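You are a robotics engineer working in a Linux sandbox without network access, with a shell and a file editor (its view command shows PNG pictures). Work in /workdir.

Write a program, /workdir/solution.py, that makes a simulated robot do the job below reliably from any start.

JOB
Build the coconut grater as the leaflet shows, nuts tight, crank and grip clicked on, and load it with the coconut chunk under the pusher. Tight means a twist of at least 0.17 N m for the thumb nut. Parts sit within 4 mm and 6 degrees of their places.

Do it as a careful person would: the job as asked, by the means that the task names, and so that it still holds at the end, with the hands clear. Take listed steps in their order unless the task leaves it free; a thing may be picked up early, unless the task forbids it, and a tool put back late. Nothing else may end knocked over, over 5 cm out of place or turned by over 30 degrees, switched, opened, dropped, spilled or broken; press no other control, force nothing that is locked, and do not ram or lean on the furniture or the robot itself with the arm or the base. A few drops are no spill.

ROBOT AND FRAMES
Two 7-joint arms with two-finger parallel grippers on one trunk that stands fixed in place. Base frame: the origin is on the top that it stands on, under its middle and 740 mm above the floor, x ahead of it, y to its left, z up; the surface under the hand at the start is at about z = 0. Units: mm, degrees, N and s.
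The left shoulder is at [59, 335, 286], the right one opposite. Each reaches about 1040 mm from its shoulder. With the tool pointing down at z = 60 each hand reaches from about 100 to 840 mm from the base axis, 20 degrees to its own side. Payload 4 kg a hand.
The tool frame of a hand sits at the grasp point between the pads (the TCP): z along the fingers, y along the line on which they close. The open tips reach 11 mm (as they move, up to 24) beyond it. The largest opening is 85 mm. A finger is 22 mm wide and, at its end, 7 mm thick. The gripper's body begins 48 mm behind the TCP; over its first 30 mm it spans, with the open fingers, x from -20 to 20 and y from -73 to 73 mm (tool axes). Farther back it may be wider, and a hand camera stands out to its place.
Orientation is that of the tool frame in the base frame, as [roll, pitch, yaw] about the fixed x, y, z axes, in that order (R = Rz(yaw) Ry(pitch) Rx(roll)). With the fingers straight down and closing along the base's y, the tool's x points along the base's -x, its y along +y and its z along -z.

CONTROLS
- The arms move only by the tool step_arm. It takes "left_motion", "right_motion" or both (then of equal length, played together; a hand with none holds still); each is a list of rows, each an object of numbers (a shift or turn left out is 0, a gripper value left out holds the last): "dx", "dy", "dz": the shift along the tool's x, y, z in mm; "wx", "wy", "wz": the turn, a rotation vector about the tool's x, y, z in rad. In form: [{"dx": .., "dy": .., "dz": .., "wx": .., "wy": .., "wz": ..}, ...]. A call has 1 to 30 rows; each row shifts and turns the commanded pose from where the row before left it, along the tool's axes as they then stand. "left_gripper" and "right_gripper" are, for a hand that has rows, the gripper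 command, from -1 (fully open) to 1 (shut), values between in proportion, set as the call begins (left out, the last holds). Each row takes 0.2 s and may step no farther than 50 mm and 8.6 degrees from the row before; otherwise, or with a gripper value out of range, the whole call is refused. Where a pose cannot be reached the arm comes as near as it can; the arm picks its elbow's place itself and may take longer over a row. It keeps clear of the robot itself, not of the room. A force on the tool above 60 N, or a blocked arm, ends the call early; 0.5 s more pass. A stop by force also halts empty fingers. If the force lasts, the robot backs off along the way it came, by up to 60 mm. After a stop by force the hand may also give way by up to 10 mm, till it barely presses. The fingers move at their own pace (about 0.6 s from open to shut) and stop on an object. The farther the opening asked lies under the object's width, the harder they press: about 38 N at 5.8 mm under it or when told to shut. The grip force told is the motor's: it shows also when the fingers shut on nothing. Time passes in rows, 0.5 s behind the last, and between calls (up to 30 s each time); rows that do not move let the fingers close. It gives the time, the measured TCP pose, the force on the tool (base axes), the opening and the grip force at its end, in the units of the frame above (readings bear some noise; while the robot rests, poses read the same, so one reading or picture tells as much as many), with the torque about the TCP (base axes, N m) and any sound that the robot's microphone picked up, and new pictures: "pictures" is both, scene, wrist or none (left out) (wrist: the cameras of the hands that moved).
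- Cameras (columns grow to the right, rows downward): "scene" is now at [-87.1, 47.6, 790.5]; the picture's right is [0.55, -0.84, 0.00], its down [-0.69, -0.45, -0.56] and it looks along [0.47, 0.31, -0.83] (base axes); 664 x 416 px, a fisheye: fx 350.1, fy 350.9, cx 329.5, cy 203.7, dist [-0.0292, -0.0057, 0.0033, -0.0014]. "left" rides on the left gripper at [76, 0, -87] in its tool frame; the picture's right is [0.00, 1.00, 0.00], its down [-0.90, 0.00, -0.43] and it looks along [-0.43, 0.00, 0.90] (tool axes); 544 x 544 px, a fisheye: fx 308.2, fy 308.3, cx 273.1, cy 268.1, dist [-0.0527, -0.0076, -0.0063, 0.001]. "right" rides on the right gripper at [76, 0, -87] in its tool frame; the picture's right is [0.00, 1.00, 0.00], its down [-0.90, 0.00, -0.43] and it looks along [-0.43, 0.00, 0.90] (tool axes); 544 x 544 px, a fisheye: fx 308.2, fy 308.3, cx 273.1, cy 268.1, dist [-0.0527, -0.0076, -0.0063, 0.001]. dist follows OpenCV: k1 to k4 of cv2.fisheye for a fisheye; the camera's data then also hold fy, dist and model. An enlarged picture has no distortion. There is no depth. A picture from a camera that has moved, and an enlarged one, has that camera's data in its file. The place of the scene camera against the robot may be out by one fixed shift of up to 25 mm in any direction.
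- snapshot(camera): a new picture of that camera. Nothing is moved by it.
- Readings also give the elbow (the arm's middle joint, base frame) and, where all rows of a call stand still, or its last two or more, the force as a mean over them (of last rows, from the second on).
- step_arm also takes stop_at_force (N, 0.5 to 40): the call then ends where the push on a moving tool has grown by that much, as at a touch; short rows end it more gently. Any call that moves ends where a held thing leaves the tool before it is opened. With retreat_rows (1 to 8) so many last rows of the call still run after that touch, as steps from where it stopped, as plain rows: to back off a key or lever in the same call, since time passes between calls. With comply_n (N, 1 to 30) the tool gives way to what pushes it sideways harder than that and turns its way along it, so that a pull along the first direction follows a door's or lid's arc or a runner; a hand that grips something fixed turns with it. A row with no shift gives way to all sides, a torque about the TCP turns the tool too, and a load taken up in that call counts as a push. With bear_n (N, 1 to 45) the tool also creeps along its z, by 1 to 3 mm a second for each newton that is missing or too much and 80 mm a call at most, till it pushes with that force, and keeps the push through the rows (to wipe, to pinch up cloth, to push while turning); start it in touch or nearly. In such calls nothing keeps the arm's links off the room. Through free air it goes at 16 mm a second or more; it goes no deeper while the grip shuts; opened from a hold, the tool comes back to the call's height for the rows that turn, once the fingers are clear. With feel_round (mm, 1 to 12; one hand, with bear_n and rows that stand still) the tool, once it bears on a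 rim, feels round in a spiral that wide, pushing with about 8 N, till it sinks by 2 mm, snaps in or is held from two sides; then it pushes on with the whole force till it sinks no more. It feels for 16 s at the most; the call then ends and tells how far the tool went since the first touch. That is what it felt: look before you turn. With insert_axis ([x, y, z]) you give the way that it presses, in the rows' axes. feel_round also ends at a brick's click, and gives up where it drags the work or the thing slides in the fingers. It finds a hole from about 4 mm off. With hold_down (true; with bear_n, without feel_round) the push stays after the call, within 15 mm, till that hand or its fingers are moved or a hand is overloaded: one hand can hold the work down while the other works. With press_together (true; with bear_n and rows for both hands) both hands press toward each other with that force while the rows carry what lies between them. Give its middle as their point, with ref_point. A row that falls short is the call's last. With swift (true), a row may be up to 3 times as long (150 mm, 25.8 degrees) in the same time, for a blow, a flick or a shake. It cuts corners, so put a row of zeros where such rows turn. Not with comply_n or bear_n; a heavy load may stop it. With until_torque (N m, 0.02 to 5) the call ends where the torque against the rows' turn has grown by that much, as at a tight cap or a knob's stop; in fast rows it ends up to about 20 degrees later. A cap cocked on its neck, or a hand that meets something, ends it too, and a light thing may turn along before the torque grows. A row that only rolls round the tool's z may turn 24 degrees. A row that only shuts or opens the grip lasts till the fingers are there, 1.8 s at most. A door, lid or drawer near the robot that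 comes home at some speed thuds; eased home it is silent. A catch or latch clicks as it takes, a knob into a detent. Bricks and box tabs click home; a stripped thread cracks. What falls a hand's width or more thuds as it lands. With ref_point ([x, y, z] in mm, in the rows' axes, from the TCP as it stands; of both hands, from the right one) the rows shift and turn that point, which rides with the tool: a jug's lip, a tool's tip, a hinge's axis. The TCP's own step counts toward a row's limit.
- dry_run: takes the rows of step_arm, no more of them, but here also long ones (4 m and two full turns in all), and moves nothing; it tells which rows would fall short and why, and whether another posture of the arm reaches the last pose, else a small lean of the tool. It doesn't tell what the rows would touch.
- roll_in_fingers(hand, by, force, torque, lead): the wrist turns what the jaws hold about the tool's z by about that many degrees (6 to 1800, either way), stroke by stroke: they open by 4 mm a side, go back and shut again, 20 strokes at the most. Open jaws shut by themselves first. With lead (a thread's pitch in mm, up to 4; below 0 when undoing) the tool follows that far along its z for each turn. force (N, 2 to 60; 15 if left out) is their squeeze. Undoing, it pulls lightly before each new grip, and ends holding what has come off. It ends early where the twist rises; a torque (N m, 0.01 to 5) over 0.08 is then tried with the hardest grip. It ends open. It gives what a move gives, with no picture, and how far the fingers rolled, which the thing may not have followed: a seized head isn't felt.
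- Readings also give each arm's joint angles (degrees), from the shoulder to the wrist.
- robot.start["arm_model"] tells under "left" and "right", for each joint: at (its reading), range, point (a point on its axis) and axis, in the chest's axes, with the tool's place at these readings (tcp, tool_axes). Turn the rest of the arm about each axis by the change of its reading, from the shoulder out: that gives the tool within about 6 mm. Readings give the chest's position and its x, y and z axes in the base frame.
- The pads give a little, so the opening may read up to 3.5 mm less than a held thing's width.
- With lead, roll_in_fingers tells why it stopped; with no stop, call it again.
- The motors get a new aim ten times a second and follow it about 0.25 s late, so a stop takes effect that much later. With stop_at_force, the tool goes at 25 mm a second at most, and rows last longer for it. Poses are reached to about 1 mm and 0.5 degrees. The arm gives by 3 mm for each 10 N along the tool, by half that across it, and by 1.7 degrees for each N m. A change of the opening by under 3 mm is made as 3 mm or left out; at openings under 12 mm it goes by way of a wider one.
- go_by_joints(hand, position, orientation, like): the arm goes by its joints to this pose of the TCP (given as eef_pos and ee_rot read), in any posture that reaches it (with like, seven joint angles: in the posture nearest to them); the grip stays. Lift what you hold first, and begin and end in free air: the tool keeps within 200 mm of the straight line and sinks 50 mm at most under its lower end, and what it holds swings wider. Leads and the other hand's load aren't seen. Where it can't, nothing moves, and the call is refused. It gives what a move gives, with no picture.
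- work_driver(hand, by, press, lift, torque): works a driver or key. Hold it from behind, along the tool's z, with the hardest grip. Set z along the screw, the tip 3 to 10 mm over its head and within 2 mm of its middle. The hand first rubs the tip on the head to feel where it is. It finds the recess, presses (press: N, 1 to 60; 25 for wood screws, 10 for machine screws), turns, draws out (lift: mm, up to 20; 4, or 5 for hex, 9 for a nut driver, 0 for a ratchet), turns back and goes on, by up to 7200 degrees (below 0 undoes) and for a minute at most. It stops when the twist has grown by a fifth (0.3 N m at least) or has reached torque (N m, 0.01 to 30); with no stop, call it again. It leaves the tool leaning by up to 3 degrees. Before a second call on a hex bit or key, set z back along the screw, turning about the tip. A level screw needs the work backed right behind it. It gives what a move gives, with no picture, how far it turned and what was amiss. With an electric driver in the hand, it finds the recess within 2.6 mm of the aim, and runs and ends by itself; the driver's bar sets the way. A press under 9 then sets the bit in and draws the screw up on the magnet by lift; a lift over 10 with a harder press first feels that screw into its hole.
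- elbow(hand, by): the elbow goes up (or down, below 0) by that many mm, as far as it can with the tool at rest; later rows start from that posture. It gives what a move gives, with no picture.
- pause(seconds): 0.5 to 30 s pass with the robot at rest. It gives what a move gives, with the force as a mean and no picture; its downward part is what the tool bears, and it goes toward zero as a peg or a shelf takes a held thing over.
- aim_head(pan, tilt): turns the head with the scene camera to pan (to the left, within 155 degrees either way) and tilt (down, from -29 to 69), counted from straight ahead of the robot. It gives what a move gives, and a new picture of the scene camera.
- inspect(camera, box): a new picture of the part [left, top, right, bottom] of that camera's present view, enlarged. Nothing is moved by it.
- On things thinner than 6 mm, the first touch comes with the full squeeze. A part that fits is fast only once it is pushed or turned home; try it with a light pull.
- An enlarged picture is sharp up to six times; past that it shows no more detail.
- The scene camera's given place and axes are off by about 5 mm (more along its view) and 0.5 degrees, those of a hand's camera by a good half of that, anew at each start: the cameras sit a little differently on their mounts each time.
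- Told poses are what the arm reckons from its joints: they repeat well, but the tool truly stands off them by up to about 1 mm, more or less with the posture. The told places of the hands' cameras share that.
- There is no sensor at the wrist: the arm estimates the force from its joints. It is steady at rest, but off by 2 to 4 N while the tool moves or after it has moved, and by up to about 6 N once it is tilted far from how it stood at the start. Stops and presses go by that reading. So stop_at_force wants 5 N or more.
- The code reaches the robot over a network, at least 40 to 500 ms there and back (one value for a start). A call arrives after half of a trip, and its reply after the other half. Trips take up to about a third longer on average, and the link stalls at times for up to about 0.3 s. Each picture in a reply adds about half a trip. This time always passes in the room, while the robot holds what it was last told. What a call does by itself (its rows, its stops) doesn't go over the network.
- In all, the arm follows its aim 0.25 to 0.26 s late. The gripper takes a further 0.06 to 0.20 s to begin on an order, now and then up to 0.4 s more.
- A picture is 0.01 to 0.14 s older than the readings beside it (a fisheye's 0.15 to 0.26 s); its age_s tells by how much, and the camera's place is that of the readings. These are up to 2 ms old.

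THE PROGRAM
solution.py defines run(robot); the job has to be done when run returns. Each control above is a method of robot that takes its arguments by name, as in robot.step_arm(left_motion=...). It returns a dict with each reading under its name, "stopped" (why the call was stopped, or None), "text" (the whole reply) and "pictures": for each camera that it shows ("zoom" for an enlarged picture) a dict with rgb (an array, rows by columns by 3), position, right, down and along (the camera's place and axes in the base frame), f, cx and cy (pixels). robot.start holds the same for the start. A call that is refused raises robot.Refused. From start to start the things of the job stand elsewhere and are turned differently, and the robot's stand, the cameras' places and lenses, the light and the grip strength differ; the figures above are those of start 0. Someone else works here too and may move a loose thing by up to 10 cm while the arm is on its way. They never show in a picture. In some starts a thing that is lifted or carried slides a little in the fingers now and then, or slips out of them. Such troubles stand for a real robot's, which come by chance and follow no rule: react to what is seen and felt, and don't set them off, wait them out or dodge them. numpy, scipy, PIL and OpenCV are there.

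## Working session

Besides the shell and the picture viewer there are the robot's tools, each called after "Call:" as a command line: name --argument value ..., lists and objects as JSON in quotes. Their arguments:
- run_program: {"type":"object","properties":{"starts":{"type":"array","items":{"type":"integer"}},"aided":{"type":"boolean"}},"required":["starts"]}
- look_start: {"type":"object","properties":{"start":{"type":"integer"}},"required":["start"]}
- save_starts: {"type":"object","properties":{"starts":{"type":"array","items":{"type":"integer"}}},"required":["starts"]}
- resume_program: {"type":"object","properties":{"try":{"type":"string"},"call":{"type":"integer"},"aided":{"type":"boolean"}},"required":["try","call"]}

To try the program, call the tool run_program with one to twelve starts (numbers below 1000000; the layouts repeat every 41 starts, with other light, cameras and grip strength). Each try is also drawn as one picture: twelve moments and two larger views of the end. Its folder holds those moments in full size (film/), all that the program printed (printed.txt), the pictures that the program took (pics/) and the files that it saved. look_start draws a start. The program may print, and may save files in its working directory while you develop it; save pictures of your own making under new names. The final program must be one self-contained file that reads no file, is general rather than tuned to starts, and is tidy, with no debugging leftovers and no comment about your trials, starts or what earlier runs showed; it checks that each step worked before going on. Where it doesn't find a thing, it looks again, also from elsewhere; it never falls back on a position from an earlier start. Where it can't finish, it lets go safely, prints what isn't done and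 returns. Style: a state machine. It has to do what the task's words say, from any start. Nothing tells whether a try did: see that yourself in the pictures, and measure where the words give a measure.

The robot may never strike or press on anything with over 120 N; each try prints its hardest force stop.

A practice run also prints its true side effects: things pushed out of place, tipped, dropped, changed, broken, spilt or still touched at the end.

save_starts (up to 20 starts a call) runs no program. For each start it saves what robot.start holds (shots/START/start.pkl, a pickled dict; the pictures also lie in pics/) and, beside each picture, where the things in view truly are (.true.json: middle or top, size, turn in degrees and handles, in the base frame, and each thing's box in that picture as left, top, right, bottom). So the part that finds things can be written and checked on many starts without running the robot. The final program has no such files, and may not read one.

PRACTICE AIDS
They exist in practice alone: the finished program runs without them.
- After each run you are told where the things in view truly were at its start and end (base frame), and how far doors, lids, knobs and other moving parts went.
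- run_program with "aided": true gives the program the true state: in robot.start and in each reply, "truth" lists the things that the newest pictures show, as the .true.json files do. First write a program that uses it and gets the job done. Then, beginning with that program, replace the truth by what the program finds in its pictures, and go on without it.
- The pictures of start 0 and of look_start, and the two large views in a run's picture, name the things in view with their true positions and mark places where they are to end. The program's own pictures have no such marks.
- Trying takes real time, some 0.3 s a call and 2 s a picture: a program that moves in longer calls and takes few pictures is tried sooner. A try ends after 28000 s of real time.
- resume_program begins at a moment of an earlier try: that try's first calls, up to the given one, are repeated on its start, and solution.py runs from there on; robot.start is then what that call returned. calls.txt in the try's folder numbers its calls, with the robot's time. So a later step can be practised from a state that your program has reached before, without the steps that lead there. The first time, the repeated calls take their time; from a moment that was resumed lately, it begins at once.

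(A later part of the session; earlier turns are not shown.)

```bash
cd /workdir; cat src/d_view.py src/e_room.py src/f_arm.py
```

```text
# ----------------------------------------------------------------------------
# Pictures, and the fitting of shapes to the edges in them.
# ----------------------------------------------------------------------------

class View:
    """A picture with its camera; mount is the correction of the camera's told pose."""

    def __init__(self, picture, mount=None):
        axes = np.column_stack([picture['right'], picture['down'], picture['along']])
        self.told = pose(picture['position'], Rotation.from_matrix(axes).as_matrix())
        self.pose = self.told if mount is None else self.told @ mount
        self.focal = np.array([picture['f'], picture.get('fy', picture['f'])], float)
        self.centre = np.array([picture['cx'], picture['cy']], float)
        self.dist = picture.get('dist') if picture.get('model') == 'fisheye' else None
        self.rgb = np.ascontiguousarray(picture['rgb'][..., :3])
        self.size = np.array(self.rgb.shape[1::-1])
        self.screens = np.zeros((0, 3, 3))
        self.cache = {}

    @property
    def eye(self):
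        return self.pose[:3, 3]

    def project(self, points):
        p = (np.asarray(points, float) - self.eye) @ self.pose[:3, :3]
        if self.dist is None:
            return p[..., :2] / np.maximum(p[..., 2:], 1e-3) * self.focal + self.centre
        r = np.maximum(np.linalg.norm(p[..., :2], axis=-1, keepdims=True), 1e-9)
        t = np.arctan2(r, p[..., 2:])
        bent = t * (1 + sum(k * t ** (2 * i + 2) for i, k in enumerate(self.dist)))
        return p[..., :2] / r * bent * self.focal + self.centre

    def on_plane(self, pixels, height):
        """Where pixels of an enlarged picture meet a level plane."""
        flat = (np.asarray(pixels, float) - self.centre) / self.focal
        rays = np.concatenate([flat, np.ones_like(flat[..., :1])], -1) @ self.pose[:3, :3].T
        return self.eye + rays * (height - self.eye[2]) / np.minimum(rays[..., 2:], -1e-3)

    def shows(self, pixels, margin=2):
        return ((pixels >= margin) & (pixels <= self.size - 1 - margin)).all(-1)

    def scale(self, point):
        """Pixels to the mm at that point."""
        return self.focal[0] / max((point - self.eye) @ self.pose[:3, 2], 20.0)

    def smooth(self, sigma):
        """The blurred picture, as brightness and two colour differences."""
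        if sigma not in self.cache:
            tone = np.log(cv2.GaussianBlur(self.rgb.astype(np.float32), (0, 0), sigma) + 25)
            mix = np.array([[0.3, 0.45, 0.25], [1.2, -1.2, 0], [0.4, 0.4, -0.8]], np.float32)
            self.cache[sigma] = tone @ (100 * mix.T)
        return self.cache[sigma]

    def sample(self, pixels, sigma):
        grid = pixels.reshape(len(pixels), -1, 2).astype(np.float32)
        values = cv2.remap(self.smooth(sigma), grid, None, cv2.INTER_LINEAR, borderMode=cv2.BORDER_REPLICATE)
        return values.reshape(*pixels.shape[:-1], 3)


@dataclass
class Match:
    """Edge points of a shape and the picture edges found beside them."""
    points: np.ndarray
    normals: np.ndarray
    targets: np.ndarray
    weights: np.ndarray
    silhouette: np.ndarray
    scale: float

    def errors(self, view, T):
        """Distances in mm from the projected points to their edges."""
        return ((view.project(apply(T, self.points)) - self.targets) * self.normals).sum(1) / self.scale


def match_edges(view, shape, T, reach, count=420):
    """Looks for picture edges within reach (mm) of the shape's edges at pose T."""
    points, directions, silhouette = shape.outline(apply(inverse(T), view.eye), count)
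    world = apply(T, points)
    pixels = view.project(world)
    tangents = view.project(apply(T, points + 0.5 * directions)) - pixels
    scale = view.scale(apply(T, shape.middle))
    keep = view.shows(pixels, 4) & (np.linalg.norm(tangents, axis=1) > 0.1 * scale)
    keep[keep] = unhidden(world[keep], view.eye, view.screens)
    shape.last_keep = keep
    points, pixels, tangents, silhouette = points[keep], pixels[keep], unit(tangents[keep]), silhouette[keep]
    normals = tangents[:, ::-1] * (1, -1)
    if not len(points):
        return Match(points, normals, pixels, np.zeros(0), silhouette, scale)
    span = max(reach * scale, 2.0)
    stride = 0.5 if span < 8 else 1.0
    sigma = 0.9 if span < 12 else 1.6
    offsets = np.arange(-math.ceil(span / stride) - 2, math.ceil(span / stride) + 3) * stride
    grid = (pixels[:, None, None] + offsets[:, None, None] * normals[:, None, None]
            + np.array([-2.0, 0.0, 2.0])[:, None] * sigma * tangents[:, None, None])
    profile = view.sample(grid, sigma).mean(2)
    slope = np.linalg.norm(profile[:, 2:] - profile[:, :-2], axis=2) * sigma / stride
    before, here, after = slope[:, :-2], slope[:, 1:-1], slope[:, 2:]
    offsets = offsets[2:-2]
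    contrast = np.clip((here - 1.5) / 4.0, 0, 1) * (here >= before) * (here > after)
    merit = contrast * here ** 0.3 * np.exp(-1.5 * (offsets / span) ** 2)
    rows, best = np.arange(len(points)), merit.argmax(1)
    a, b, c = before[rows, best], here[rows, best], after[rows, best]
    found = offsets[best] + stride * np.clip(0.5 * (a - c) / np.minimum(a - 2 * b + c, -1e-6), -0.5, 0.5)
    return Match(points, normals, pixels + found[:, None] * normals, contrast[rows, best], silhouette, scale)


def edge_maps(view, blur):
    """For each of eight directions, how near each pixel is to an edge that faces that way."""
    if ('maps', blur) not in view.cache:
        tone = view.smooth(0.9 if blur < 2.5 else 1.3)
        gx, gy = (cv2.Sobel(tone, cv2.CV_32F, *order, scale=0.25) for order in ((1, 0), (0, 1)))
        xx, yy, xy = (gx * gx).sum(2), (gy * gy).sum(2), (gx * gy).sum(2)
        facing = 0.5 * np.arctan2(2 * xy, xx - yy)
        slope = np.sqrt(xx + yy) * (0.9 if blur < 2.5 else 1.3)
        u, v = np.meshgrid(*(np.arange(n, dtype=np.float32) for n in view.size))
        ridge = np.ones(slope.shape, bool)
        for s in (1, -1):
            ridge &= slope >= cv2.remap(slope, u + s * np.cos(facing), v + s * np.sin(facing), cv2.INTER_LINEAR)
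        strength = np.clip((slope - 2.0) / 5.0, 0, 1) * ridge
        maps = []
        for k in range(8):
            wide = cv2.dilate(strength * np.clip((np.cos(2 * (facing - k * np.pi / 8)) - 0.5) / 0.35, 0, 1).astype(np.float32),
                              cv2.getStructuringElement(cv2.MORPH_ELLIPSE, (2 * round(blur) + 1,) * 2))
            maps.append(cv2.GaussianBlur(wide, (0, 0), 0.6 * blur))
        view.cache['maps', blur] = np.array(maps)
    return view.cache['maps', blur]


def scan(view, shape, poses, tolerance, count=160):
    """Scores poses of a shape that lie close together by the picture edges under its edges."""
    middle = poses[len(poses) // 2]
    points, directions, _ = shape.outline(apply(inverse(middle), view.eye), count)
    world = apply(middle, points)
    keep = view.shows(view.project(world)) & unhidden(world, view.eye, view.screens)
    if keep.sum() < 12:
        return np.zeros(len(poses))
    maps = edge_maps(view, max(1, round(tolerance * view.scale(apply(middle, shape.middle)))))
    rotations, origins = poses[:, :3, :3].transpose(0, 2, 1), poses[:, None, :3, 3]
    pixels = view.project(points[keep] @ rotations + origins)
    tangents = view.project((points + directions)[keep] @ rotations + origins) - pixels
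    bins = np.round(np.arctan2(tangents[..., 0], -tangents[..., 1]) * 8 / np.pi).astype(int) % 8
    u, v = np.clip(np.round(pixels), 0, view.size - 1).astype(int).transpose(2, 0, 1)
    return maps[bins, v, u].mean(1)


def fit(sights, spread, reaches, start=None):
    """Finds the values that lay shapes on their edges, and the share of edge points that agree.

    A sight is (view, shape, place); place(values) gives the shape's pose. The values are
    expected within spread of zero.
    """
    spread = np.asarray(spread, float)
    values = np.zeros(len(spread)) if start is None else np.array(start, float)
    free = np.flatnonzero(spread)
    prior = 1 / spread[free] ** 2

    def errors(at):
        return np.concatenate([m.errors(view, place(at)) for m, (view, _, place) in zip(matches, sights)])

    for reach in reaches:
        matches = [match_edges(view, shape, place(values), reach) for view, shape, place in sights]
        trust = np.concatenate([m.weights * np.where(m.silhouette, 1.0, 0.6) for m in matches])
        if len(trust) < 12:
            return values, 0.0
        blur = np.concatenate([np.full(len(m.weights), max(0.35 * reach, 0.6 / m.scale)) for m in matches])
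        miss = errors(values)
        nudges = 0.01 * spread[free, None] * np.eye(len(spread))[free]
        slopes = np.stack([(errors(values + d) - miss) / d.sum() for d in nudges], 1)
        for _ in range(3):
            weights = 0.15 * trust / (blur * (1 + (miss / blur) ** 2)) ** 2
            change = -np.linalg.solve(slopes.T @ (slopes * weights[:, None]) + np.diag(prior),
                                      slopes.T @ (weights * miss) + prior * values[free])
            values[free] += change
            miss = miss + slopes @ change
    near = np.concatenate([np.full(len(m.weights), max(0.5, 1.0 / m.scale)) for m in matches])
    return values, float(np.mean(np.concatenate([m.weights for m in matches]) * (np.abs(miss) < near)))


def locate(views, shape, guess, spread, frame=None, seeds=3):
    """Refines a pose; spread is how far it may be off along and about the axes of frame (mm, degrees)."""
    frame = shift(*apply(guess, shape.middle)) if frame is None else frame
    spread = np.concatenate([spread[:3], np.radians(spread[3:])])
    local = inverse(frame) @ guess

    def place(values):
        return frame @ from_twist(values) @ local

    lever = np.linalg.norm(apply(local, shape.corners), axis=1).max()
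    extents = 2 * spread * (1, 1, 1, lever, lever, lever)
    pitch = 0.9
    while np.prod(2 * (extents // pitch) + 1) > 4000:
        pitch *= 1.15
    axes = [np.arange(-(e // pitch), e // pitch + 1) * pitch for e in extents]
    grid = np.stack(np.meshgrid(*axes, indexing='ij'), -1).reshape(-1, 6)
    twists = grid / (1, 1, 1, lever, lever, lever)
    moves = np.tile(np.eye(4), (len(grid), 1, 1))
    moves[:, :3, 3], moves[:, :3, :3] = twists[:, :3], Rotation.from_rotvec(twists[:, 3:]).as_matrix()
    merit = sum(scan(view, shape, frame @ moves @ local, 0.6 * pitch) for view in views) / len(views)
    merit -= 0.01 * ((twists / np.maximum(spread, 1e-9)) ** 2).sum(1)
    results = []
    for _ in range(seeds):
        k = merit.argmax()
        if results and merit[k] < 0.75 * top:
            break
        top = merit[k] if not results else top
        reaches = [r for r in (3.0, 2.0) if r < 1.5 * pitch] + [1.4, 1.0, 0.7]
        values, score = fit([(view, shape, place) for view in views], spread, reaches, twists[k])
        results.append((score - 0.005 * ((values / np.maximum(spread, 1e-9)) ** 2).sum(), score, place(values)))
        merit[np.linalg.norm(grid - grid[k], axis=1) < 2.1 * pitch] = -1
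    _, score, found = max(results, key=lambda r: r[0])
    return found, score


# ----------------------------------------------------------------------------
# The arms' kinematics, and the room that they must keep clear of.
# ----------------------------------------------------------------------------

class Chain:
    """One arm's joints. Angles are in radians here; everything works on whole batches."""

    SWIVELS = np.radians([0, 20, -20, 45, -45, 75, -75, 110, -110])
    LINKS = [(1, 3, t, 58) for t in (0.45, 0.7)] + [(1, 3, 1.0, 66)] + \
            [(3, 5, t, 57) for t in (0.25, 0.5, 0.75)] + [(3, 5, 1.0, 62)] + [(5, 6, t, 52) for t in (0.35, 0.7)]

    def __init__(self, start, side):
        model, chest = start['arm_model'][side], np.array(start['chest position'])
        self.limits = np.radians(model['range'])
        self.points, self.axes = np.array(model['point']) + chest, unit(model['axis'])
        self.tool = pose(np.array(model['tcp']) + chest, Rotation.from_matrix(np.array(model['tool_axes']).T).as_matrix())
        tools, points, axes = self.forward(-np.radians([model['at']]))
        self.tool, self.points, self.axes = tools[0], points[0], axes[0]
        self.signs = np.sign(self.axes[np.arange(7), [2, 1, 2, 1, 2, 1, 2]])
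        self.radii = np.array([link[3] for link in self.LINKS], float)

    def forward(self, joints):
        """Tool poses, and a point and the direction of each joint's axis."""
        count = len(joints)
        rotation, offset = np.tile(np.eye(3), (count, 1, 1)), np.zeros((count, 3))
        points, axes = np.zeros((count, 7, 3)), np.zeros((count, 7, 3))
        for k in range(7):
            points[:, k], axes[:, k] = rotation @ self.points[k] + offset, rotation @ self.axes[k]
            cross = np.cross(np.eye(3), self.axes[k])
            angle = joints[:, k, None, None]
            rotation = rotation @ (np.eye(3) + np.sin(angle) * cross + (1 - np.cos(angle)) * (cross @ cross))
            offset = points[:, k] - rotation @ self.points[k]
        tools = np.tile(np.eye(4), (count, 1, 1))
        tools[:, :3, :3], tools[:, :3, 3] = rotation @ self.tool[:3, :3], rotation @ self.tool[:3, 3] + offset
        return tools, points, axes

    def seeds(self, targets):
        """Rough postures for each target: every swivel of the elbow, with the wrist bent either way."""
        heights = self.points[:, 2]
        upper, fore, hand = heights[3] - heights[1], heights[5] - heights[3], self.tool[2, 3] - heights[5]
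        index, swivel = (a.ravel() for a in np.meshgrid(np.arange(len(targets)), self.SWIVELS))
        wrist = targets[index, :3, 3] - hand * targets[index, :3, 2] - self.points[1]
        bend = np.arccos(np.clip(((wrist ** 2).sum(1) - upper ** 2 - fore ** 2) / (2 * upper * fore), -1, 1))
        vx, vy, vz = fore * np.sin(bend) * np.cos(swivel), fore * np.sin(bend) * np.sin(swivel), upper + fore * np.cos(bend)
        lean = np.arccos(np.clip(wrist[:, 2] / np.hypot(vx, vz), -1, 1)) - np.arctan2(vx, vz)
        pan = np.arctan2(wrist[:, 1], wrist[:, 0]) - np.arctan2(vy, vx * np.cos(lean) + vz * np.sin(lean))
        forearm = (Rotation.from_euler('ZYZ', np.stack([pan, lean, swivel], 1))
                   * Rotation.from_rotvec(bend[:, None] * Y)).as_matrix()
        rest = forearm.transpose(0, 2, 1) @ targets[index, :3, :3] @ self.tool[:3, :3].T
        a, b, c = np.arctan2(rest[:, 1, 2], rest[:, 0, 2]), np.arccos(np.clip(rest[:, 2, 2], -1, 1)), np.arctan2(rest[:, 2, 1], -rest[:, 2, 0])
        joints = np.concatenate([np.stack([pan, lean, swivel, bend, a, b, c], 1),
                                 np.stack([pan, lean, swivel, bend, a + np.pi, -b, c + np.pi], 1)])
        joints = (joints * self.signs + np.pi) % (2 * np.pi) - np.pi
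        usable = self.margin(joints) > 0
        return np.tile(index, 2)[usable], joints[usable]

    def track(self, joints, targets, rounds=4):
        """Moves postures to their targets with the least joint motion; tells which arrive."""
        for _ in range(rounds + 1):
            tools, points, axes = self.forward(joints)
            twist = Rotation.from_matrix(targets[:, :3, :3] @ tools[:, :3, :3].transpose(0, 2, 1)).as_rotvec()
            miss = np.concatenate([(targets[:, :3, 3] - tools[:, :3, 3]) / 300, twist], 1)
            if np.abs(miss).max() < 0.002:
                break
            columns = np.concatenate([np.cross(axes, tools[:, None, :3, 3] - points) / 300, axes], 2)
            step = columns @ np.linalg.solve(columns.transpose(0, 2, 1) @ columns + 2e-3 * np.eye(6), miss[..., None])
            joints = joints + np.clip(step[..., 0], -0.4, 0.4)
        return joints, np.abs(miss).max(1) < 0.01, self.link_spheres(points)

    def link_spheres(self, points):
        return np.stack([points[:, a] + t * (points[:, b] - points[:, a]) for a, b, t, _ in self.LINKS], 1)

    def margin(self, joints):
        """Degrees left before the nearest joint limit."""
        return np.degrees(np.minimum(joints - self.limits[:, 0], self.limits[:, 1] - joints).min(-1))

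    def strain(self, joints):
        """A price for postures near limits or with the wrist straight, and for a swivelled arm."""
        room = np.degrees(np.minimum(joints - self.limits[:, 0], self.limits[:, 1] - joints))
        angles = np.degrees(np.abs(joints))
        return ((np.maximum((30, 20, 30, 15, 30, 18, 30) - room, 0) / 8) ** 2).sum(-1) \
            + (np.maximum(25 - angles[..., 5], 0) / 10) ** 2 \
            + (angles[..., 2] / 70) ** 2 + (angles[..., 4] / 100) ** 2 + (angles[..., 0] / 120) ** 2


class Solids:
    """Boxes and upright rods, for the distance of spheres from them."""

    def __init__(self, entries=()):
        self.entries = list(entries)

    def add(self, T, solids):
        self.entries += [(T @ shift(*middle), half, radius) for middle, half, radius in solids]
        return self

    def __add__(self, other):
        return Solids(self.entries + other.entries)

    def clearance(self, centres, radii, far=60.0):
        """For each batch of spheres (batches, spheres, 3), the least distance to any solid."""
        least = np.full(len(centres), float(far))
        if not len(centres):
            return least
        centres = centres.astype(np.float32)
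        low, high = centres.min(1) - radii.max() - far, centres.max(1) + radii.max() + far
        for T, half, radius in self.entries:
            extent = np.abs(T[:3, :3]) @ half
            near = np.flatnonzero(((high > T[:3, 3] - extent) & (low < T[:3, 3] + extent)).all(1))
            if not len(near):
                continue
            local = np.abs((centres[near] - T[:3, 3].astype(np.float32)) @ T[:3, :3].astype(np.float32))
            if radius:
                across = np.hypot(local[..., 0], local[..., 1]) - radius
            else:
                a, b = local[..., 0] - half[0], local[..., 1] - half[1]
                across = np.hypot(np.maximum(a, 0), np.maximum(b, 0)) + np.minimum(np.maximum(a, b), 0)
            along = local[..., 2] - half[2]
            distance = np.hypot(np.maximum(across, 0), np.maximum(along, 0)) + np.minimum(np.maximum(across, along), 0)
            least[near] = np.minimum(least[near], (distance - radii).min(1))
        return least


def cover(solids, T):
    """Spheres that roughly cover a part's solids, in the frame in which the part has pose T."""
    balls = []
    for middle, half, _ in solids:
        radius = max(half.min(), 6.0)
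        spans = [np.linspace(-r, r, math.ceil(r / radius) + 1) if r > 0.5 else [0] for r in half - radius]
        points = np.stack(np.meshgrid(*spans), -1).reshape(-1, 3) + middle
        balls += [(*p, 1.15 * radius) for p in apply(T, points)]
    return np.array(balls)


def crowding(clearance, wanted):
    """A price that rises as the clearance falls short of the one wanted, without bound at a touch."""
    return np.where(clearance > 0, 3 * np.maximum(1 - clearance / wanted, 0) ** 2, np.inf)


# ----------------------------------------------------------------------------
# Moving an arm and looking through its camera.
# ----------------------------------------------------------------------------

class Link:
    """The robot and its latest readings."""

    def __init__(self, robot):
        self.robot, self.readings = robot, dict(robot.start)

    def call(self, control, **arguments):
        reply = getattr(self.robot, control)(**arguments)
        self.readings.update(reply)
        return reply


def between(A, B, shares):
    """Poses on the straight way from A to B."""
    twist = to_twist(inverse(A) @ B)
    return [A @ from_twist(share * twist) for share in shares]


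def eased(A, B, stride):
    """Rows of at most stride mm and a few degrees from A to B, starting and ending gently."""
    distance, angle = gap(A, B)
    count = math.ceil(max(distance / stride, angle / 4.5, 1e-3))
    weights = np.array([0.5] + [1.0] * (count - 1) + [0.35, 0.15])
    return between(A, B, np.cumsum(weights) / weights.sum())


def paced(A, B, stride):
    count = math.ceil(max(gap(A, B)[0] / stride, gap(A, B)[1] / 3, 1e-3))
    return between(A, B, np.arange(1, count + 1) / count)


class Arm:
    def __init__(self, link, side):
        self.link, self.side = link, side
        self.chain = Chain(link.readings, side)
        self.aim = self.tool
        self.lens = View(link.readings['pictures'][side])
        self.camera = inverse(self.tool) @ self.lens.told
        self.mount = np.eye(4)
        self.load = np.zeros((0, 4))
        outward = np.sign(self.chain.points[0, 1])
        self.rest = np.radians([12 * outward, -52, 0, 98, -35 * outward, 58, 0]) * self.chain.signs

    def reading(self, name):
        return np.array(self.link.readings[f'{self.side}_{name}'], float)

    @property
    def tool(self):
        return pose(self.reading('eef_pos'), Rotation.from_euler('xyz', self.reading('ee_rot'), degrees=True).as_matrix())

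    @property
    def joints(self):
        return np.radians(self.reading('joint angles'))

    @property
    def width(self):
        return float(np.clip(self.reading('grip_width'), 0, OPEN))

    @property
    def force(self):
        return self.reading('wrist_force')

    @property
    def resting(self):
        return np.abs(self.joints - self.rest).max() < 0.2

    def spheres(self):
        return np.concatenate([hand_spheres(self.width), self.load])

    def follow(self, poses, width=None, **options):
        """Goes through the poses, one a row. Tells why the arm was stopped, if it was."""
        if width is not None:
            options[f'{self.side}_gripper'] = float(np.clip(1 - 2 * width / OPEN, -1, 1))
        for first in range(0, len(poses), 30):
            rows = []
            for T in poses[first:first + 30]:
                twist = to_twist(inverse(self.aim) @ T).round(7)
                rows.append(dict(zip(('dx', 'dy', 'dz', 'wx', 'wy', 'wz'), twist.tolist())))
                self.aim = T
            stopped = self.link.call('step_arm', **{f'{self.side}_motion': rows}, **options)['stopped']
            if stopped:
                self.aim = self.tool
                return stopped
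        return None

    def glide(self, *targets, stride=28.0, width=None):
        """Goes through free air, straight from target to target."""
        poses = [T for A, B in zip((self.aim, *targets), targets) for T in eased(A, B, stride)]
        stopped = self.follow(poses + poses[-1:], width)
        if stopped or gap(self.tool, targets[-1])[0] > 4:
            self.aim = self.tool
            raise Mishap(f'the {self.side} arm did not get through')

    def feel(self, target, force, stride=5.0):
        """Goes slowly toward the target; tells whether something stopped it."""
        return bool(self.follow(paced(self.aim, target, stride), stop_at_force=force))

    def set_jaws(self, width):
        self.follow([self.aim] * 3, width)

    def go(self, joints):
        """Goes to a posture by the joints."""
        T = self.chain.forward(joints[None])[0][0]
        angles = Rotation.from_matrix(T[:3, :3]).as_euler('xyz', degrees=True)
        try:
            stopped = self.link.call('go_by_joints', hand=self.side, position=T[:3, 3].tolist(),
                                     orientation=angles.tolist(), like=np.degrees(joints).tolist())['stopped']
        except self.link.robot.Refused:
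            return False
        self.aim = self.tool
        if stopped:
            raise Mishap(f'the {self.side} arm was stopped on its way')
        return True

    def look(self, points):
        """An enlarged picture that holds these points."""
        self.lens.pose = self.tool @ self.camera @ self.mount
        pixels = np.clip(self.lens.project(points), 0, self.lens.size - 1)
        side = int(np.clip(np.ptp(pixels, axis=0).max() + 24, 110, self.lens.size.min()))
        corner = np.clip((pixels.min(0) + pixels.max(0) - side) // 2, 0, self.lens.size - side).astype(int)
        reply = self.link.call('inspect', camera=self.side, box=[*corner.tolist(), *(corner + side).tolist()])
        view = View(reply['pictures']['zoom'], self.mount)
        view.screens = apply(self.tool, np.concatenate([linkage(self.width), Shape(pads(self.width)).triangles]))
        return view

    def calibrate(self):
        """Finds how the camera sits on the hand from where it sees the open pads."""
        shape = Shape(pads(float(self.reading('grip_width'))))
        self.mount = np.eye(4)
        view = self.look(apply(self.tool, shape.corners))
        view.screens = apply(self.tool, linkage(self.width))
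        seen, score = locate([view], shape, self.tool, (2.5, 2.5, 2.5, 0.25, 0.25, 0.25), view.told)
        if score > 0.6:
            self.mount = inverse(view.told) @ self.tool @ inverse(seen) @ view.told
        return score > 0.6


class Mishap(Exception):
    """Something did not go as planned."""
```

```bash
cd /workdir; cat src/g_plan.py src/h_scene.py src/i_choice.py src/k_job.py
```

```text
# ----------------------------------------------------------------------------
# Planning: which hand takes a part how, and the way from posture to posture.
# ----------------------------------------------------------------------------

@dataclass
class Postures:
    """Postures from which an arm can follow paths: which path, the joints at its ends, the price."""
    path: np.ndarray
    first: np.ndarray
    last: np.ndarray
    price: np.ndarray


def sweep(paths, stride=14.0):
    """Paths (count, keys, 4, 4) with poses added between their keys, which differ little in turn."""
    legs = []
    for k in range(paths.shape[1] - 1):
        A, B = paths[:, k, None], paths[:, k + 1, None]
        count = math.ceil(np.linalg.norm((B - A)[..., :3, 3], axis=-1).max() / stride) + 1
        legs.append(A + np.linspace(0, 1, count)[:, None, None] * (B - A))
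    return np.concatenate(legs, 1)


def placed(spheres, tools):
    return spheres[:, :3] @ np.swapaxes(tools[..., :3, :3], -1, -2) + tools[..., None, :3, 3]


def room_for(paths, spheres, solids):
    """The least clearance of spheres that ride along each path."""
    centres = placed(spheres, sweep(paths))
    return solids.clearance(centres.reshape(-1, len(spheres), 3), spheres[:, 3], 25).reshape(len(paths), -1).min(1)


def above_table(paths, spheres):
    return (placed(spheres, paths)[..., 2] - spheres[:, 3]).min((1, 2))


def arm_clearance(chain, tools, links, solids):
    """How far the links are from the room and the table, and the hand from the upper arm."""
    hand = placed(np.array([(0, 0, -20, 0), (0, 0, -120, 0), (70, 0, -130, 0)]), tools)
    own = np.linalg.norm(hand[:, :, None] - links[:, None, :3], axis=3).min((1, 2)) - 125
    return np.minimum.reduce([solids.clearance(links, chain.radii), (links[..., 2] - chain.radii).min(1), own])


def postures(arm, paths, prices, solids, most=120):
    """Finds and prices the postures for the cheapest paths."""
    chain = arm.chain
    chosen = np.argsort(prices)[:most]
    chosen = chosen[np.isfinite(prices[chosen])]
    if not len(chosen):
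        return Postures(chosen, np.zeros((0, 7)), np.zeros((0, 7)), np.zeros(0))
    index, joints = chain.seeds(paths[chosen, 0])
    path, first, price = chosen[index], None, np.zeros(len(index))
    for k in range(paths.shape[1] if len(path) else 0):
        joints, arrived, links = chain.track(joints, paths[path, k])
        here = chain.strain(joints) + crowding(arm_clearance(chain, paths[path, k], links, solids) - 8, 45)
        price = np.maximum(price, np.where(arrived & (chain.margin(joints) > 6), here, np.inf))
        first = joints if first is None else first
    good = np.isfinite(price)
    return Postures(path[good], (joints if first is None else first)[good], joints[good], price[good] + prices[path[good]])


def effort(a, b):
    """A price for the joint travel from each of the postures a to each of b."""
    return (np.abs(a[:, None] - b) * (1.0, 1.0, 0.8, 0.8, 0.4, 0.5, 0.25)).sum(2) * 0.3


def leg_prices(arm, starts, ends, solids):
    """Prices moves of the joints from starts to ends; one that the robot would not make directly is barred."""
    chain, spheres = arm.chain, arm.spheres()
    count = int(np.clip(np.abs(ends - starts).max() * 10, 8, 30))
    shares = np.linspace(0, 1, count)[:, None]
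    joints = starts[:, None] + shares * (ends - starts)[:, None]
    tools, points, _ = chain.forward(joints.reshape(-1, 7))
    centres = placed(spheres, tools)
    clearance = np.minimum.reduce([solids.clearance(centres, spheres[:, 3]), (centres[..., 2] - spheres[:, 3]).min(1),
                                   arm_clearance(chain, tools, chain.link_spheres(points), solids)])
    clearance = clearance.reshape(len(starts), count)
    at_ends = clearance[:, :1] + shares.T * (clearance[:, -1:] - clearance[:, :1])
    needed = np.minimum(at_ends - 5, 20)
    way = tools[:, :3, 3].reshape(len(starts), count, 3)
    stray = np.linalg.norm(way - (way[:, :1] + shares * (way[:, -1:] - way[:, :1])), axis=2).max(1)
    sink = np.minimum(way[:, 0, 2], way[:, -1, 2]) - way[..., 2].min(1)
    price = 1 + 0.3 * np.abs(ends - starts).max(1) + 6 * (np.maximum(1 - clearance / 50, 0) ** 2).mean(1)
    return np.where((clearance > needed).all(1) & (stray < 170) & (sink < 35), price, np.inf)


def waypoints(arm, start, goal):
    """Postures between two others, with the hand raised or drawn toward the free middle of the room."""
    chain = arm.chain
    shares = np.linspace(0, 1, 5)[:, None]
    joints = start + shares * (goal - start)
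    tools = chain.forward(joints)[0]
    line = tools[0, :3, 3] + shares * (tools[-1, :3, 3] - tools[0, :3, 3])
    middle = np.array([360, 0.45 * chain.points[0, 1], 430])
    raised = np.column_stack([line[:, :2], np.maximum(line[:, 2] + 90, 350)])
    targets = np.tile(tools, (3, 1, 1))
    targets[:, :3, 3] = np.concatenate([raised, (raised + middle) / 2, np.tile(middle, (5, 1))])
    found, arrived, _ = chain.track(np.tile(joints, (3, 1)), targets, 8)
    found = np.concatenate([joints[1:-1], found[arrived]])
    return found[chain.margin(found) > 8]


def route(arm, start, goal, solids):
    """The postures by which the arm gets from start to goal, or None."""
    if leg_prices(arm, start[None], goal[None], solids)[0] < 3.2:
        return [goal]
    nodes = np.concatenate([start[None], waypoints(arm, start, goal), goal[None]])
    prices = np.full((len(nodes),) * 2, np.inf)
    prices[0, 1:] = leg_prices(arm, np.tile(start, (len(nodes) - 1, 1)), nodes[1:], solids)
    prices[1:-1, -1] = leg_prices(arm, nodes[1:-1], np.tile(goal, (len(nodes) - 2, 1)), solids)
    if min(prices[0, -1], (prices[0] + prices[:, -1]).min()) > 6:
        for k in range(1, len(nodes) - 1):
            prices[k, 1:-1] = leg_prices(arm, np.tile(nodes[k], (len(nodes) - 2, 1)), nodes[1:-1], solids)
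    totals, before = dijkstra(np.where(np.isfinite(prices), prices, 0), indices=0, return_predecessors=True)
    if not np.isfinite(totals[-1]):
        return None
    way = [len(nodes) - 1]
    while before[way[0]] > 0:
        way.insert(0, before[way[0]])
    return list(nodes[way])


# ----------------------------------------------------------------------------
# What is known about the table: the furniture, the parts and their places.
# ----------------------------------------------------------------------------

@dataclass(eq=False)
class Part:
    """A part, with its seat on its host and the way (in the host's frame) and length of its travel there."""
    kind: Kind
    host: 'Part' = None
    seat: np.ndarray = None
    travel: float = 0.0
    way: np.ndarray = field(default_factory=lambda: -Z)
    fastening: str = 'rests'
    turns: list = None
    pose: np.ndarray = None
    fitted: bool = False

    @property
    def target(self):
        return self.host.pose @ self.seat

    @property
    def inward(self):
        return self.host.pose[:3, :3] @ self.way


def leaflet():
    """The parts in the order of the leaflet's steps."""
    kinds = make_kinds()
    base = Part(kinds['base'], fitted=True)
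    bowl = Part(kinds['bowl'], base, shift(-33, 0, 16), 5)
    post = Part(kinds['post'], base, shift(40, 0, 16), 30)
    pin = Part(kinds['pin'], base, shift(40, -21.5, 31.5) @ turn(X, 90), 51, Y)
    cradle = Part(kinds['cradle'], post, shift(0, 0, 85), 16)
    drum = Part(kinds['drum'], cradle, shift(-34, 0, 48.8) @ turn(Y, 90), 25)
    hood = Part(kinds['hood'], cradle, shift(0, 0, 49.5), 25)
    nuts = [Part(kinds['nut'], cradle, shift(0, y, 57.5), 12.5, fastening='screws', turns=about_z(2)) for y in (-56, 56)]
    crank = Part(kinds['crank'], drum, shift(0, 0, 78.5), 14, fastening='clicks', turns=about_z(4)[1::2])
    grip = Part(kinds['grip'], crank, shift(70, 0, 8.5), 23, fastening='clicks')
    chunk = Part(kinds['chunk'], hood, shift(0, 0, 24.5), 54, fastening='drops')
    pusher = Part(kinds['pusher'], hood, shift(0, 0, 48.2), 30)
    return [base, bowl, post, pin, cradle, drum, hood, *nuts, crank, grip, chunk, pusher]


class Scene:
    def __init__(self):
        self.parts = leaflet()
        self.furniture = Solids()
        self.clutter = Solids()

    def furnish(self, left, right, front):
        """Sets up the walls beside the table's edges, the leaflets and the robot's own stand."""
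        self.furniture = Solids().add(np.eye(4), [
            box((-900, left, -100), (1100, left + 200, 1600)), box((-900, right - 200, -100), (1100, right, 1600)),
            box((front + 190, -900, -100), (1200, 900, 1600)),
            rod(52, 0, 25), rod(30, 0, 800), box((-20, -30, 0), (70, 30, 110)),
            *(rod(r, bottom, top, 60, y) for y in (330, -330) for r, bottom, top in ((48, 0, 230), (56, 230, 340)))])
        self.furniture.add(shift(front) @ turn(Y, 26.6), [box((0, -900, -20), (120, 900, 300))])

    def solids(self, chosen):
        solids = Solids()
        for part in self.parts:
            if part.pose is not None and chosen(part):
                solids.add(part.pose, part.kind.solids)
        return solids

    def around(self, but=None):
        """All that stands round the grater."""
        return self.furniture + self.clutter + self.solids(lambda p: not p.fitted and p is not but)

    def built(self, but=None):
        return self.solids(lambda p: p.fitted and p is not but)

    def screened(self, view, *shown):
        """The view, knowing that parts near the ones shown may hide them."""
        middle = apply(shown[0].pose, shown[0].kind.shape.middle)
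        near = [p for p in self.parts if p.pose is not None and p not in shown
                and np.linalg.norm(p.pose[:3, 3] - middle) < 260]
        twin = copy.copy(view)
        twin.screens = np.concatenate([view.screens] + [apply(p.pose, p.kind.shape.triangles) for p in near])
        return twin


def arm_solids(arm, joints):
    chain = arm.chain
    tools, points, _ = chain.forward(joints[None])
    balls = [*zip(chain.link_spheres(points)[0], chain.radii),
             *zip(apply(tools[0], [(0, 0, -30), (0, 0, -130), (70, 0, -130)]), (70, 60, 50))]
    return Solids().add(np.eye(4), [rod(r, z - r, z + r, x, y) for (x, y, z), r in balls])


# ----------------------------------------------------------------------------
# Choosing a grasp that suits both the fetching of a part and its fitting.
# ----------------------------------------------------------------------------

LOOK = shift(0, 0, -105)
HOVER = shift(-20, 0, -65)
LEAD_IN = 9.0
DROP = 39.5


@dataclass
class Plan:
    """A hand, its grasp, which of the part's like sides it is used on, and the posture to begin from."""
    arm: Arm
    grasp: Grasp
    turned: np.ndarray
    joints: np.ndarray
    price: float


def lifted(tool):
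    return moved(tool, max(70, 210 - tool[2, 3]) * Z)


def fetch_path(tool):
    return np.array([tool @ LOOK, tool, lifted(tool)])


def fit_path(part, tool):
    """The tool's poses for the fitting: hovering, about to enter, letting go, drawn back."""
    home = part.target @ tool
    before = moved(home, -part.inward * (part.travel + LEAD_IN))
    if part.fastening == 'drops':
        home = moved(home, -part.inward * DROP)
    return np.array([before @ HOVER, before, home, home @ LOOK])


def path_prices(paths, grasp, load, carrying, around, built):
    """Prices paths by the room that they leave the hand, and its load between the keys carrying."""
    hand = hand_spheres(grasp.opening)
    prices = np.where(np.minimum(above_table(paths, hand), above_table(paths, hand_spheres(grasp.width))) > 0.3, 0.0, np.inf)
    for spheres, keys, solids, wanted in ((hand, slice(None), around, 20), (hand, slice(None), built, 5),
                                          (load, carrying, around, 10)):
        live = np.flatnonzero(np.isfinite(prices))
        if len(live):
            prices[live] += 2 * crowding(room_for(paths[live, keys], spheres, solids), wanted)
    return prices


def fetch_choices(scene, part, grasp):
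    turns = np.array(part.kind.symmetries)
    paths = np.array([fetch_path(part.pose @ turned @ grasp.tool) for turned in turns])
    load = cover(part.kind.solids, inverse(grasp.tool))
    return turns, paths, path_prices(paths, grasp, load, slice(1, 3), scene.around(part), scene.built())


def fit_choices(scene, part, grasp, held):
    turns = np.array(part.turns or part.kind.symmetries)
    paths = np.array([fit_path(part, turned @ inverse(held)) for turned in turns])
    load = cover(part.kind.solids, held)
    return turns, paths, path_prices(paths, grasp, load, slice(0, 3), scene.around(part), scene.built())


def gathered(choices, grasps):
    """The choices for several grasps as one: turns, paths, prices, and the grasp of each."""
    turns, paths, prices = (np.concatenate(column) for column in zip(*choices))
    which = np.repeat(np.arange(len(choices)), [len(choice[0]) for choice in choices])
    return turns, paths, prices + np.array([grasp.cost / 2 for grasp in grasps])[which], which


def fetch_plans(scene, part, arms):
    """Ways to fetch a part from which it can also be fitted, the best first."""
    grasps = part.kind.grasps
    turns, paths, prices, which = gathered([fetch_choices(scene, part, g) for g in grasps], grasps)
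    _, fit_paths, fit_prices, fit_which = gathered([fit_choices(scene, part, g, inverse(g.tool)) for g in grasps], grasps)
    prices[~np.isin(which, fit_which[np.isfinite(fit_prices)])] = np.inf
    fit_prices[~np.isin(fit_which, which[np.isfinite(prices)])] = np.inf
    plans = []
    for arm, other in (arms, arms[::-1]):
        solids = scene.around(part) + scene.built() + arm_solids(other, other.rest)
        fetch, fitting = postures(arm, paths, prices, solids), postures(arm, fit_paths, fit_prices, solids)
        if not len(fetch.path) or not len(fitting.path):
            continue
        onward = np.where(which[fetch.path, None] == fit_which[fitting.path], effort(fetch.last, fitting.first) + fitting.price, np.inf)
        totals = fetch.price + onward.min(1) + effort(arm.joints[None], fetch.first)[0] + (0.0 if other.resting else 0.7)
        plans += [Plan(arm, grasps[which[fetch.path[k]]], turns[fetch.path[k]], fetch.first[k], totals[k])
                  for k in np.argsort(totals)[:6] if np.isfinite(totals[k])]
    return sorted(plans, key=lambda plan: plan.price)


def fit_plans(scene, part, arm, grasp, held, solids):
    """Ways to fit the part that the arm holds, the best first."""
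    turns, paths, prices = fit_choices(scene, part, grasp, held)
    fitting = postures(arm, paths, prices, solids)
    totals = fitting.price + effort(arm.joints[None], fitting.first)[0]
    return [Plan(arm, grasp, turns[fitting.path[k]], fitting.first[k], totals[k]) for k in np.argsort(totals)[:8]]


# ----------------------------------------------------------------------------
# The job, as a state machine.
# ----------------------------------------------------------------------------

class State(Enum):
    SURVEY = auto()
    CHOOSE = auto()
    APPROACH = auto()
    GRASP = auto()
    CARRY = auto()
    ALIGN = auto()
    INSERT = auto()
    RELEASE = auto()
    VERIFY = auto()
    FINISH = auto()
    DONE = auto()


def corners(part, T=None):
    return apply(part.pose if T is None else T, part.kind.shape.corners)


class Job:
    def __init__(self, robot):
        self.link = Link(robot)
        self.arms = [Arm(self.link, side) for side in ('left', 'right')]
        self.scene = Scene()
        self.part = self.plan = self.held = None

    def run(self, state=State.SURVEY):
        while state is not State.DONE:
            state = getattr(self, state.name.lower())()

    @property
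    def arm(self):
        return self.plan.arm

    def other(self, arm):
        return self.arms[arm is self.arms[0]]

    def obstacles(self, arm):
        other = self.other(arm)
        carried = self.part if self.held is not None else None
        return self.scene.around(carried) + self.scene.built(carried) + arm_solids(other, other.joints)

    def travel(self, arm, joints):
        """Takes the arm to a posture, if there is a way."""
        way = route(arm, arm.joints, joints, self.obstacles(arm))
        return way is not None and all(arm.go(posture) for posture in way)

    def park(self, arm):
        if not arm.resting and not self.travel(arm, arm.rest):
            raise Mishap(f'the {arm.side} arm finds no way to its rest')

    def sight(self, view, part, spread):
        """Refines the pose of a part that stands still; tells how well it matches the picture."""
        found, score = locate([self.scene.screened(view, part)], part.kind.shape, part.pose, spread)
        if score > 0.45:
            part.pose = found
        return score

    def choose(self):
        self.part = next((part for part in self.scene.parts if not part.fitted), None)
        return State.FINISH if self.part is None else State.APPROACH

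    def approach(self):
        part = self.part
        for plan in fetch_plans(self.scene, part, self.arms):
            self.park(self.other(plan.arm))
            if self.travel(plan.arm, plan.joints):
                self.plan = plan
                part.pose = part.pose @ plan.turned
                return State.GRASP
        raise Mishap(f'no way to reach the {part.kind.label}')

    def grasp(self):
        part, arm, grasp = self.part, self.arm, self.plan.grasp
        arm.set_jaws(grasp.opening)
        upright = part.kind.turned and abs(part.pose[2, 2]) > 0.9
        self.sight(arm.look(corners(part)), part, (3, 3, 0.6, 0, 0, 0 if upright else 5))
        tool = part.pose @ grasp.tool
        arm.glide(tool @ shift(0, 0, -48))
        if arm.feel(tool, 10):
            raise Mishap('the fingers met something')
        arm.set_jaws(0)
        self.held = inverse(arm.tool) @ part.pose
        arm.load = cover(part.kind.solids, self.held)
        arm.glide(lifted(arm.aim))
        return State.CARRY

    def carry(self):
        arm = self.arm
        for plan in fit_plans(self.scene, self.part, arm, self.plan.grasp, self.held, self.obstacles(arm)):
            if self.travel(arm, plan.joints):
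                self.plan = plan
                return State.ALIGN
        raise Mishap(f'no way to carry the {self.part.kind.label}')

    def align(self):
        part, arm = self.part, self.arm
        part.pose = arm.tool @ self.held
        near = [*corners(part), *corners(part, part.target), *corners(part.host)]
        view = arm.look(near)
        pinch = arm.tool @ shift(0, 0, tip_reach(arm.width) - 8)
        part.pose, _ = locate([self.scene.screened(view, part)], part.kind.shape, part.pose, (1.5, 0.7, 0.8, 1, 2, 1), pinch)
        self.held = inverse(arm.tool) @ part.pose
        self.sight(view, part.host, (1.5, 1.5, 0.6, 0.3, 0.3, 1))
        return State.INSERT

    def insert(self):
        part, arm = self.part, self.arm
        home = part.target @ self.plan.turned @ inverse(self.held)
        arm.glide(moved(home, -part.inward * (part.travel + LEAD_IN)))
        arm.feel(moved(home, part.inward * 2), 10, 3.5)
        return State.RELEASE

    def release(self):
        part, arm = self.part, self.arm
        part.pose = arm.tool @ self.held
        arm.aim, tool = arm.aim, arm.tool
        arm.follow([tool] * 2)
        arm.set_jaws(self.plan.grasp.opening)
        self.held, arm.load = None, np.zeros((0, 4))
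        arm.glide(tool @ LOOK)
        return State.VERIFY

    def verify(self):
        part, arm = self.part, self.arm
        part.pose = part.target
        self.sight(arm.look(corners(part)), part, (2, 2, 2, 1, 1, 0 if part.kind.turned else 2))
        part.fitted = True
        return State.CHOOSE

    def finish(self):
        for arm in self.arms:
            self.park(arm)
        return State.DONE


def run(robot):
    Job(robot).run()
```

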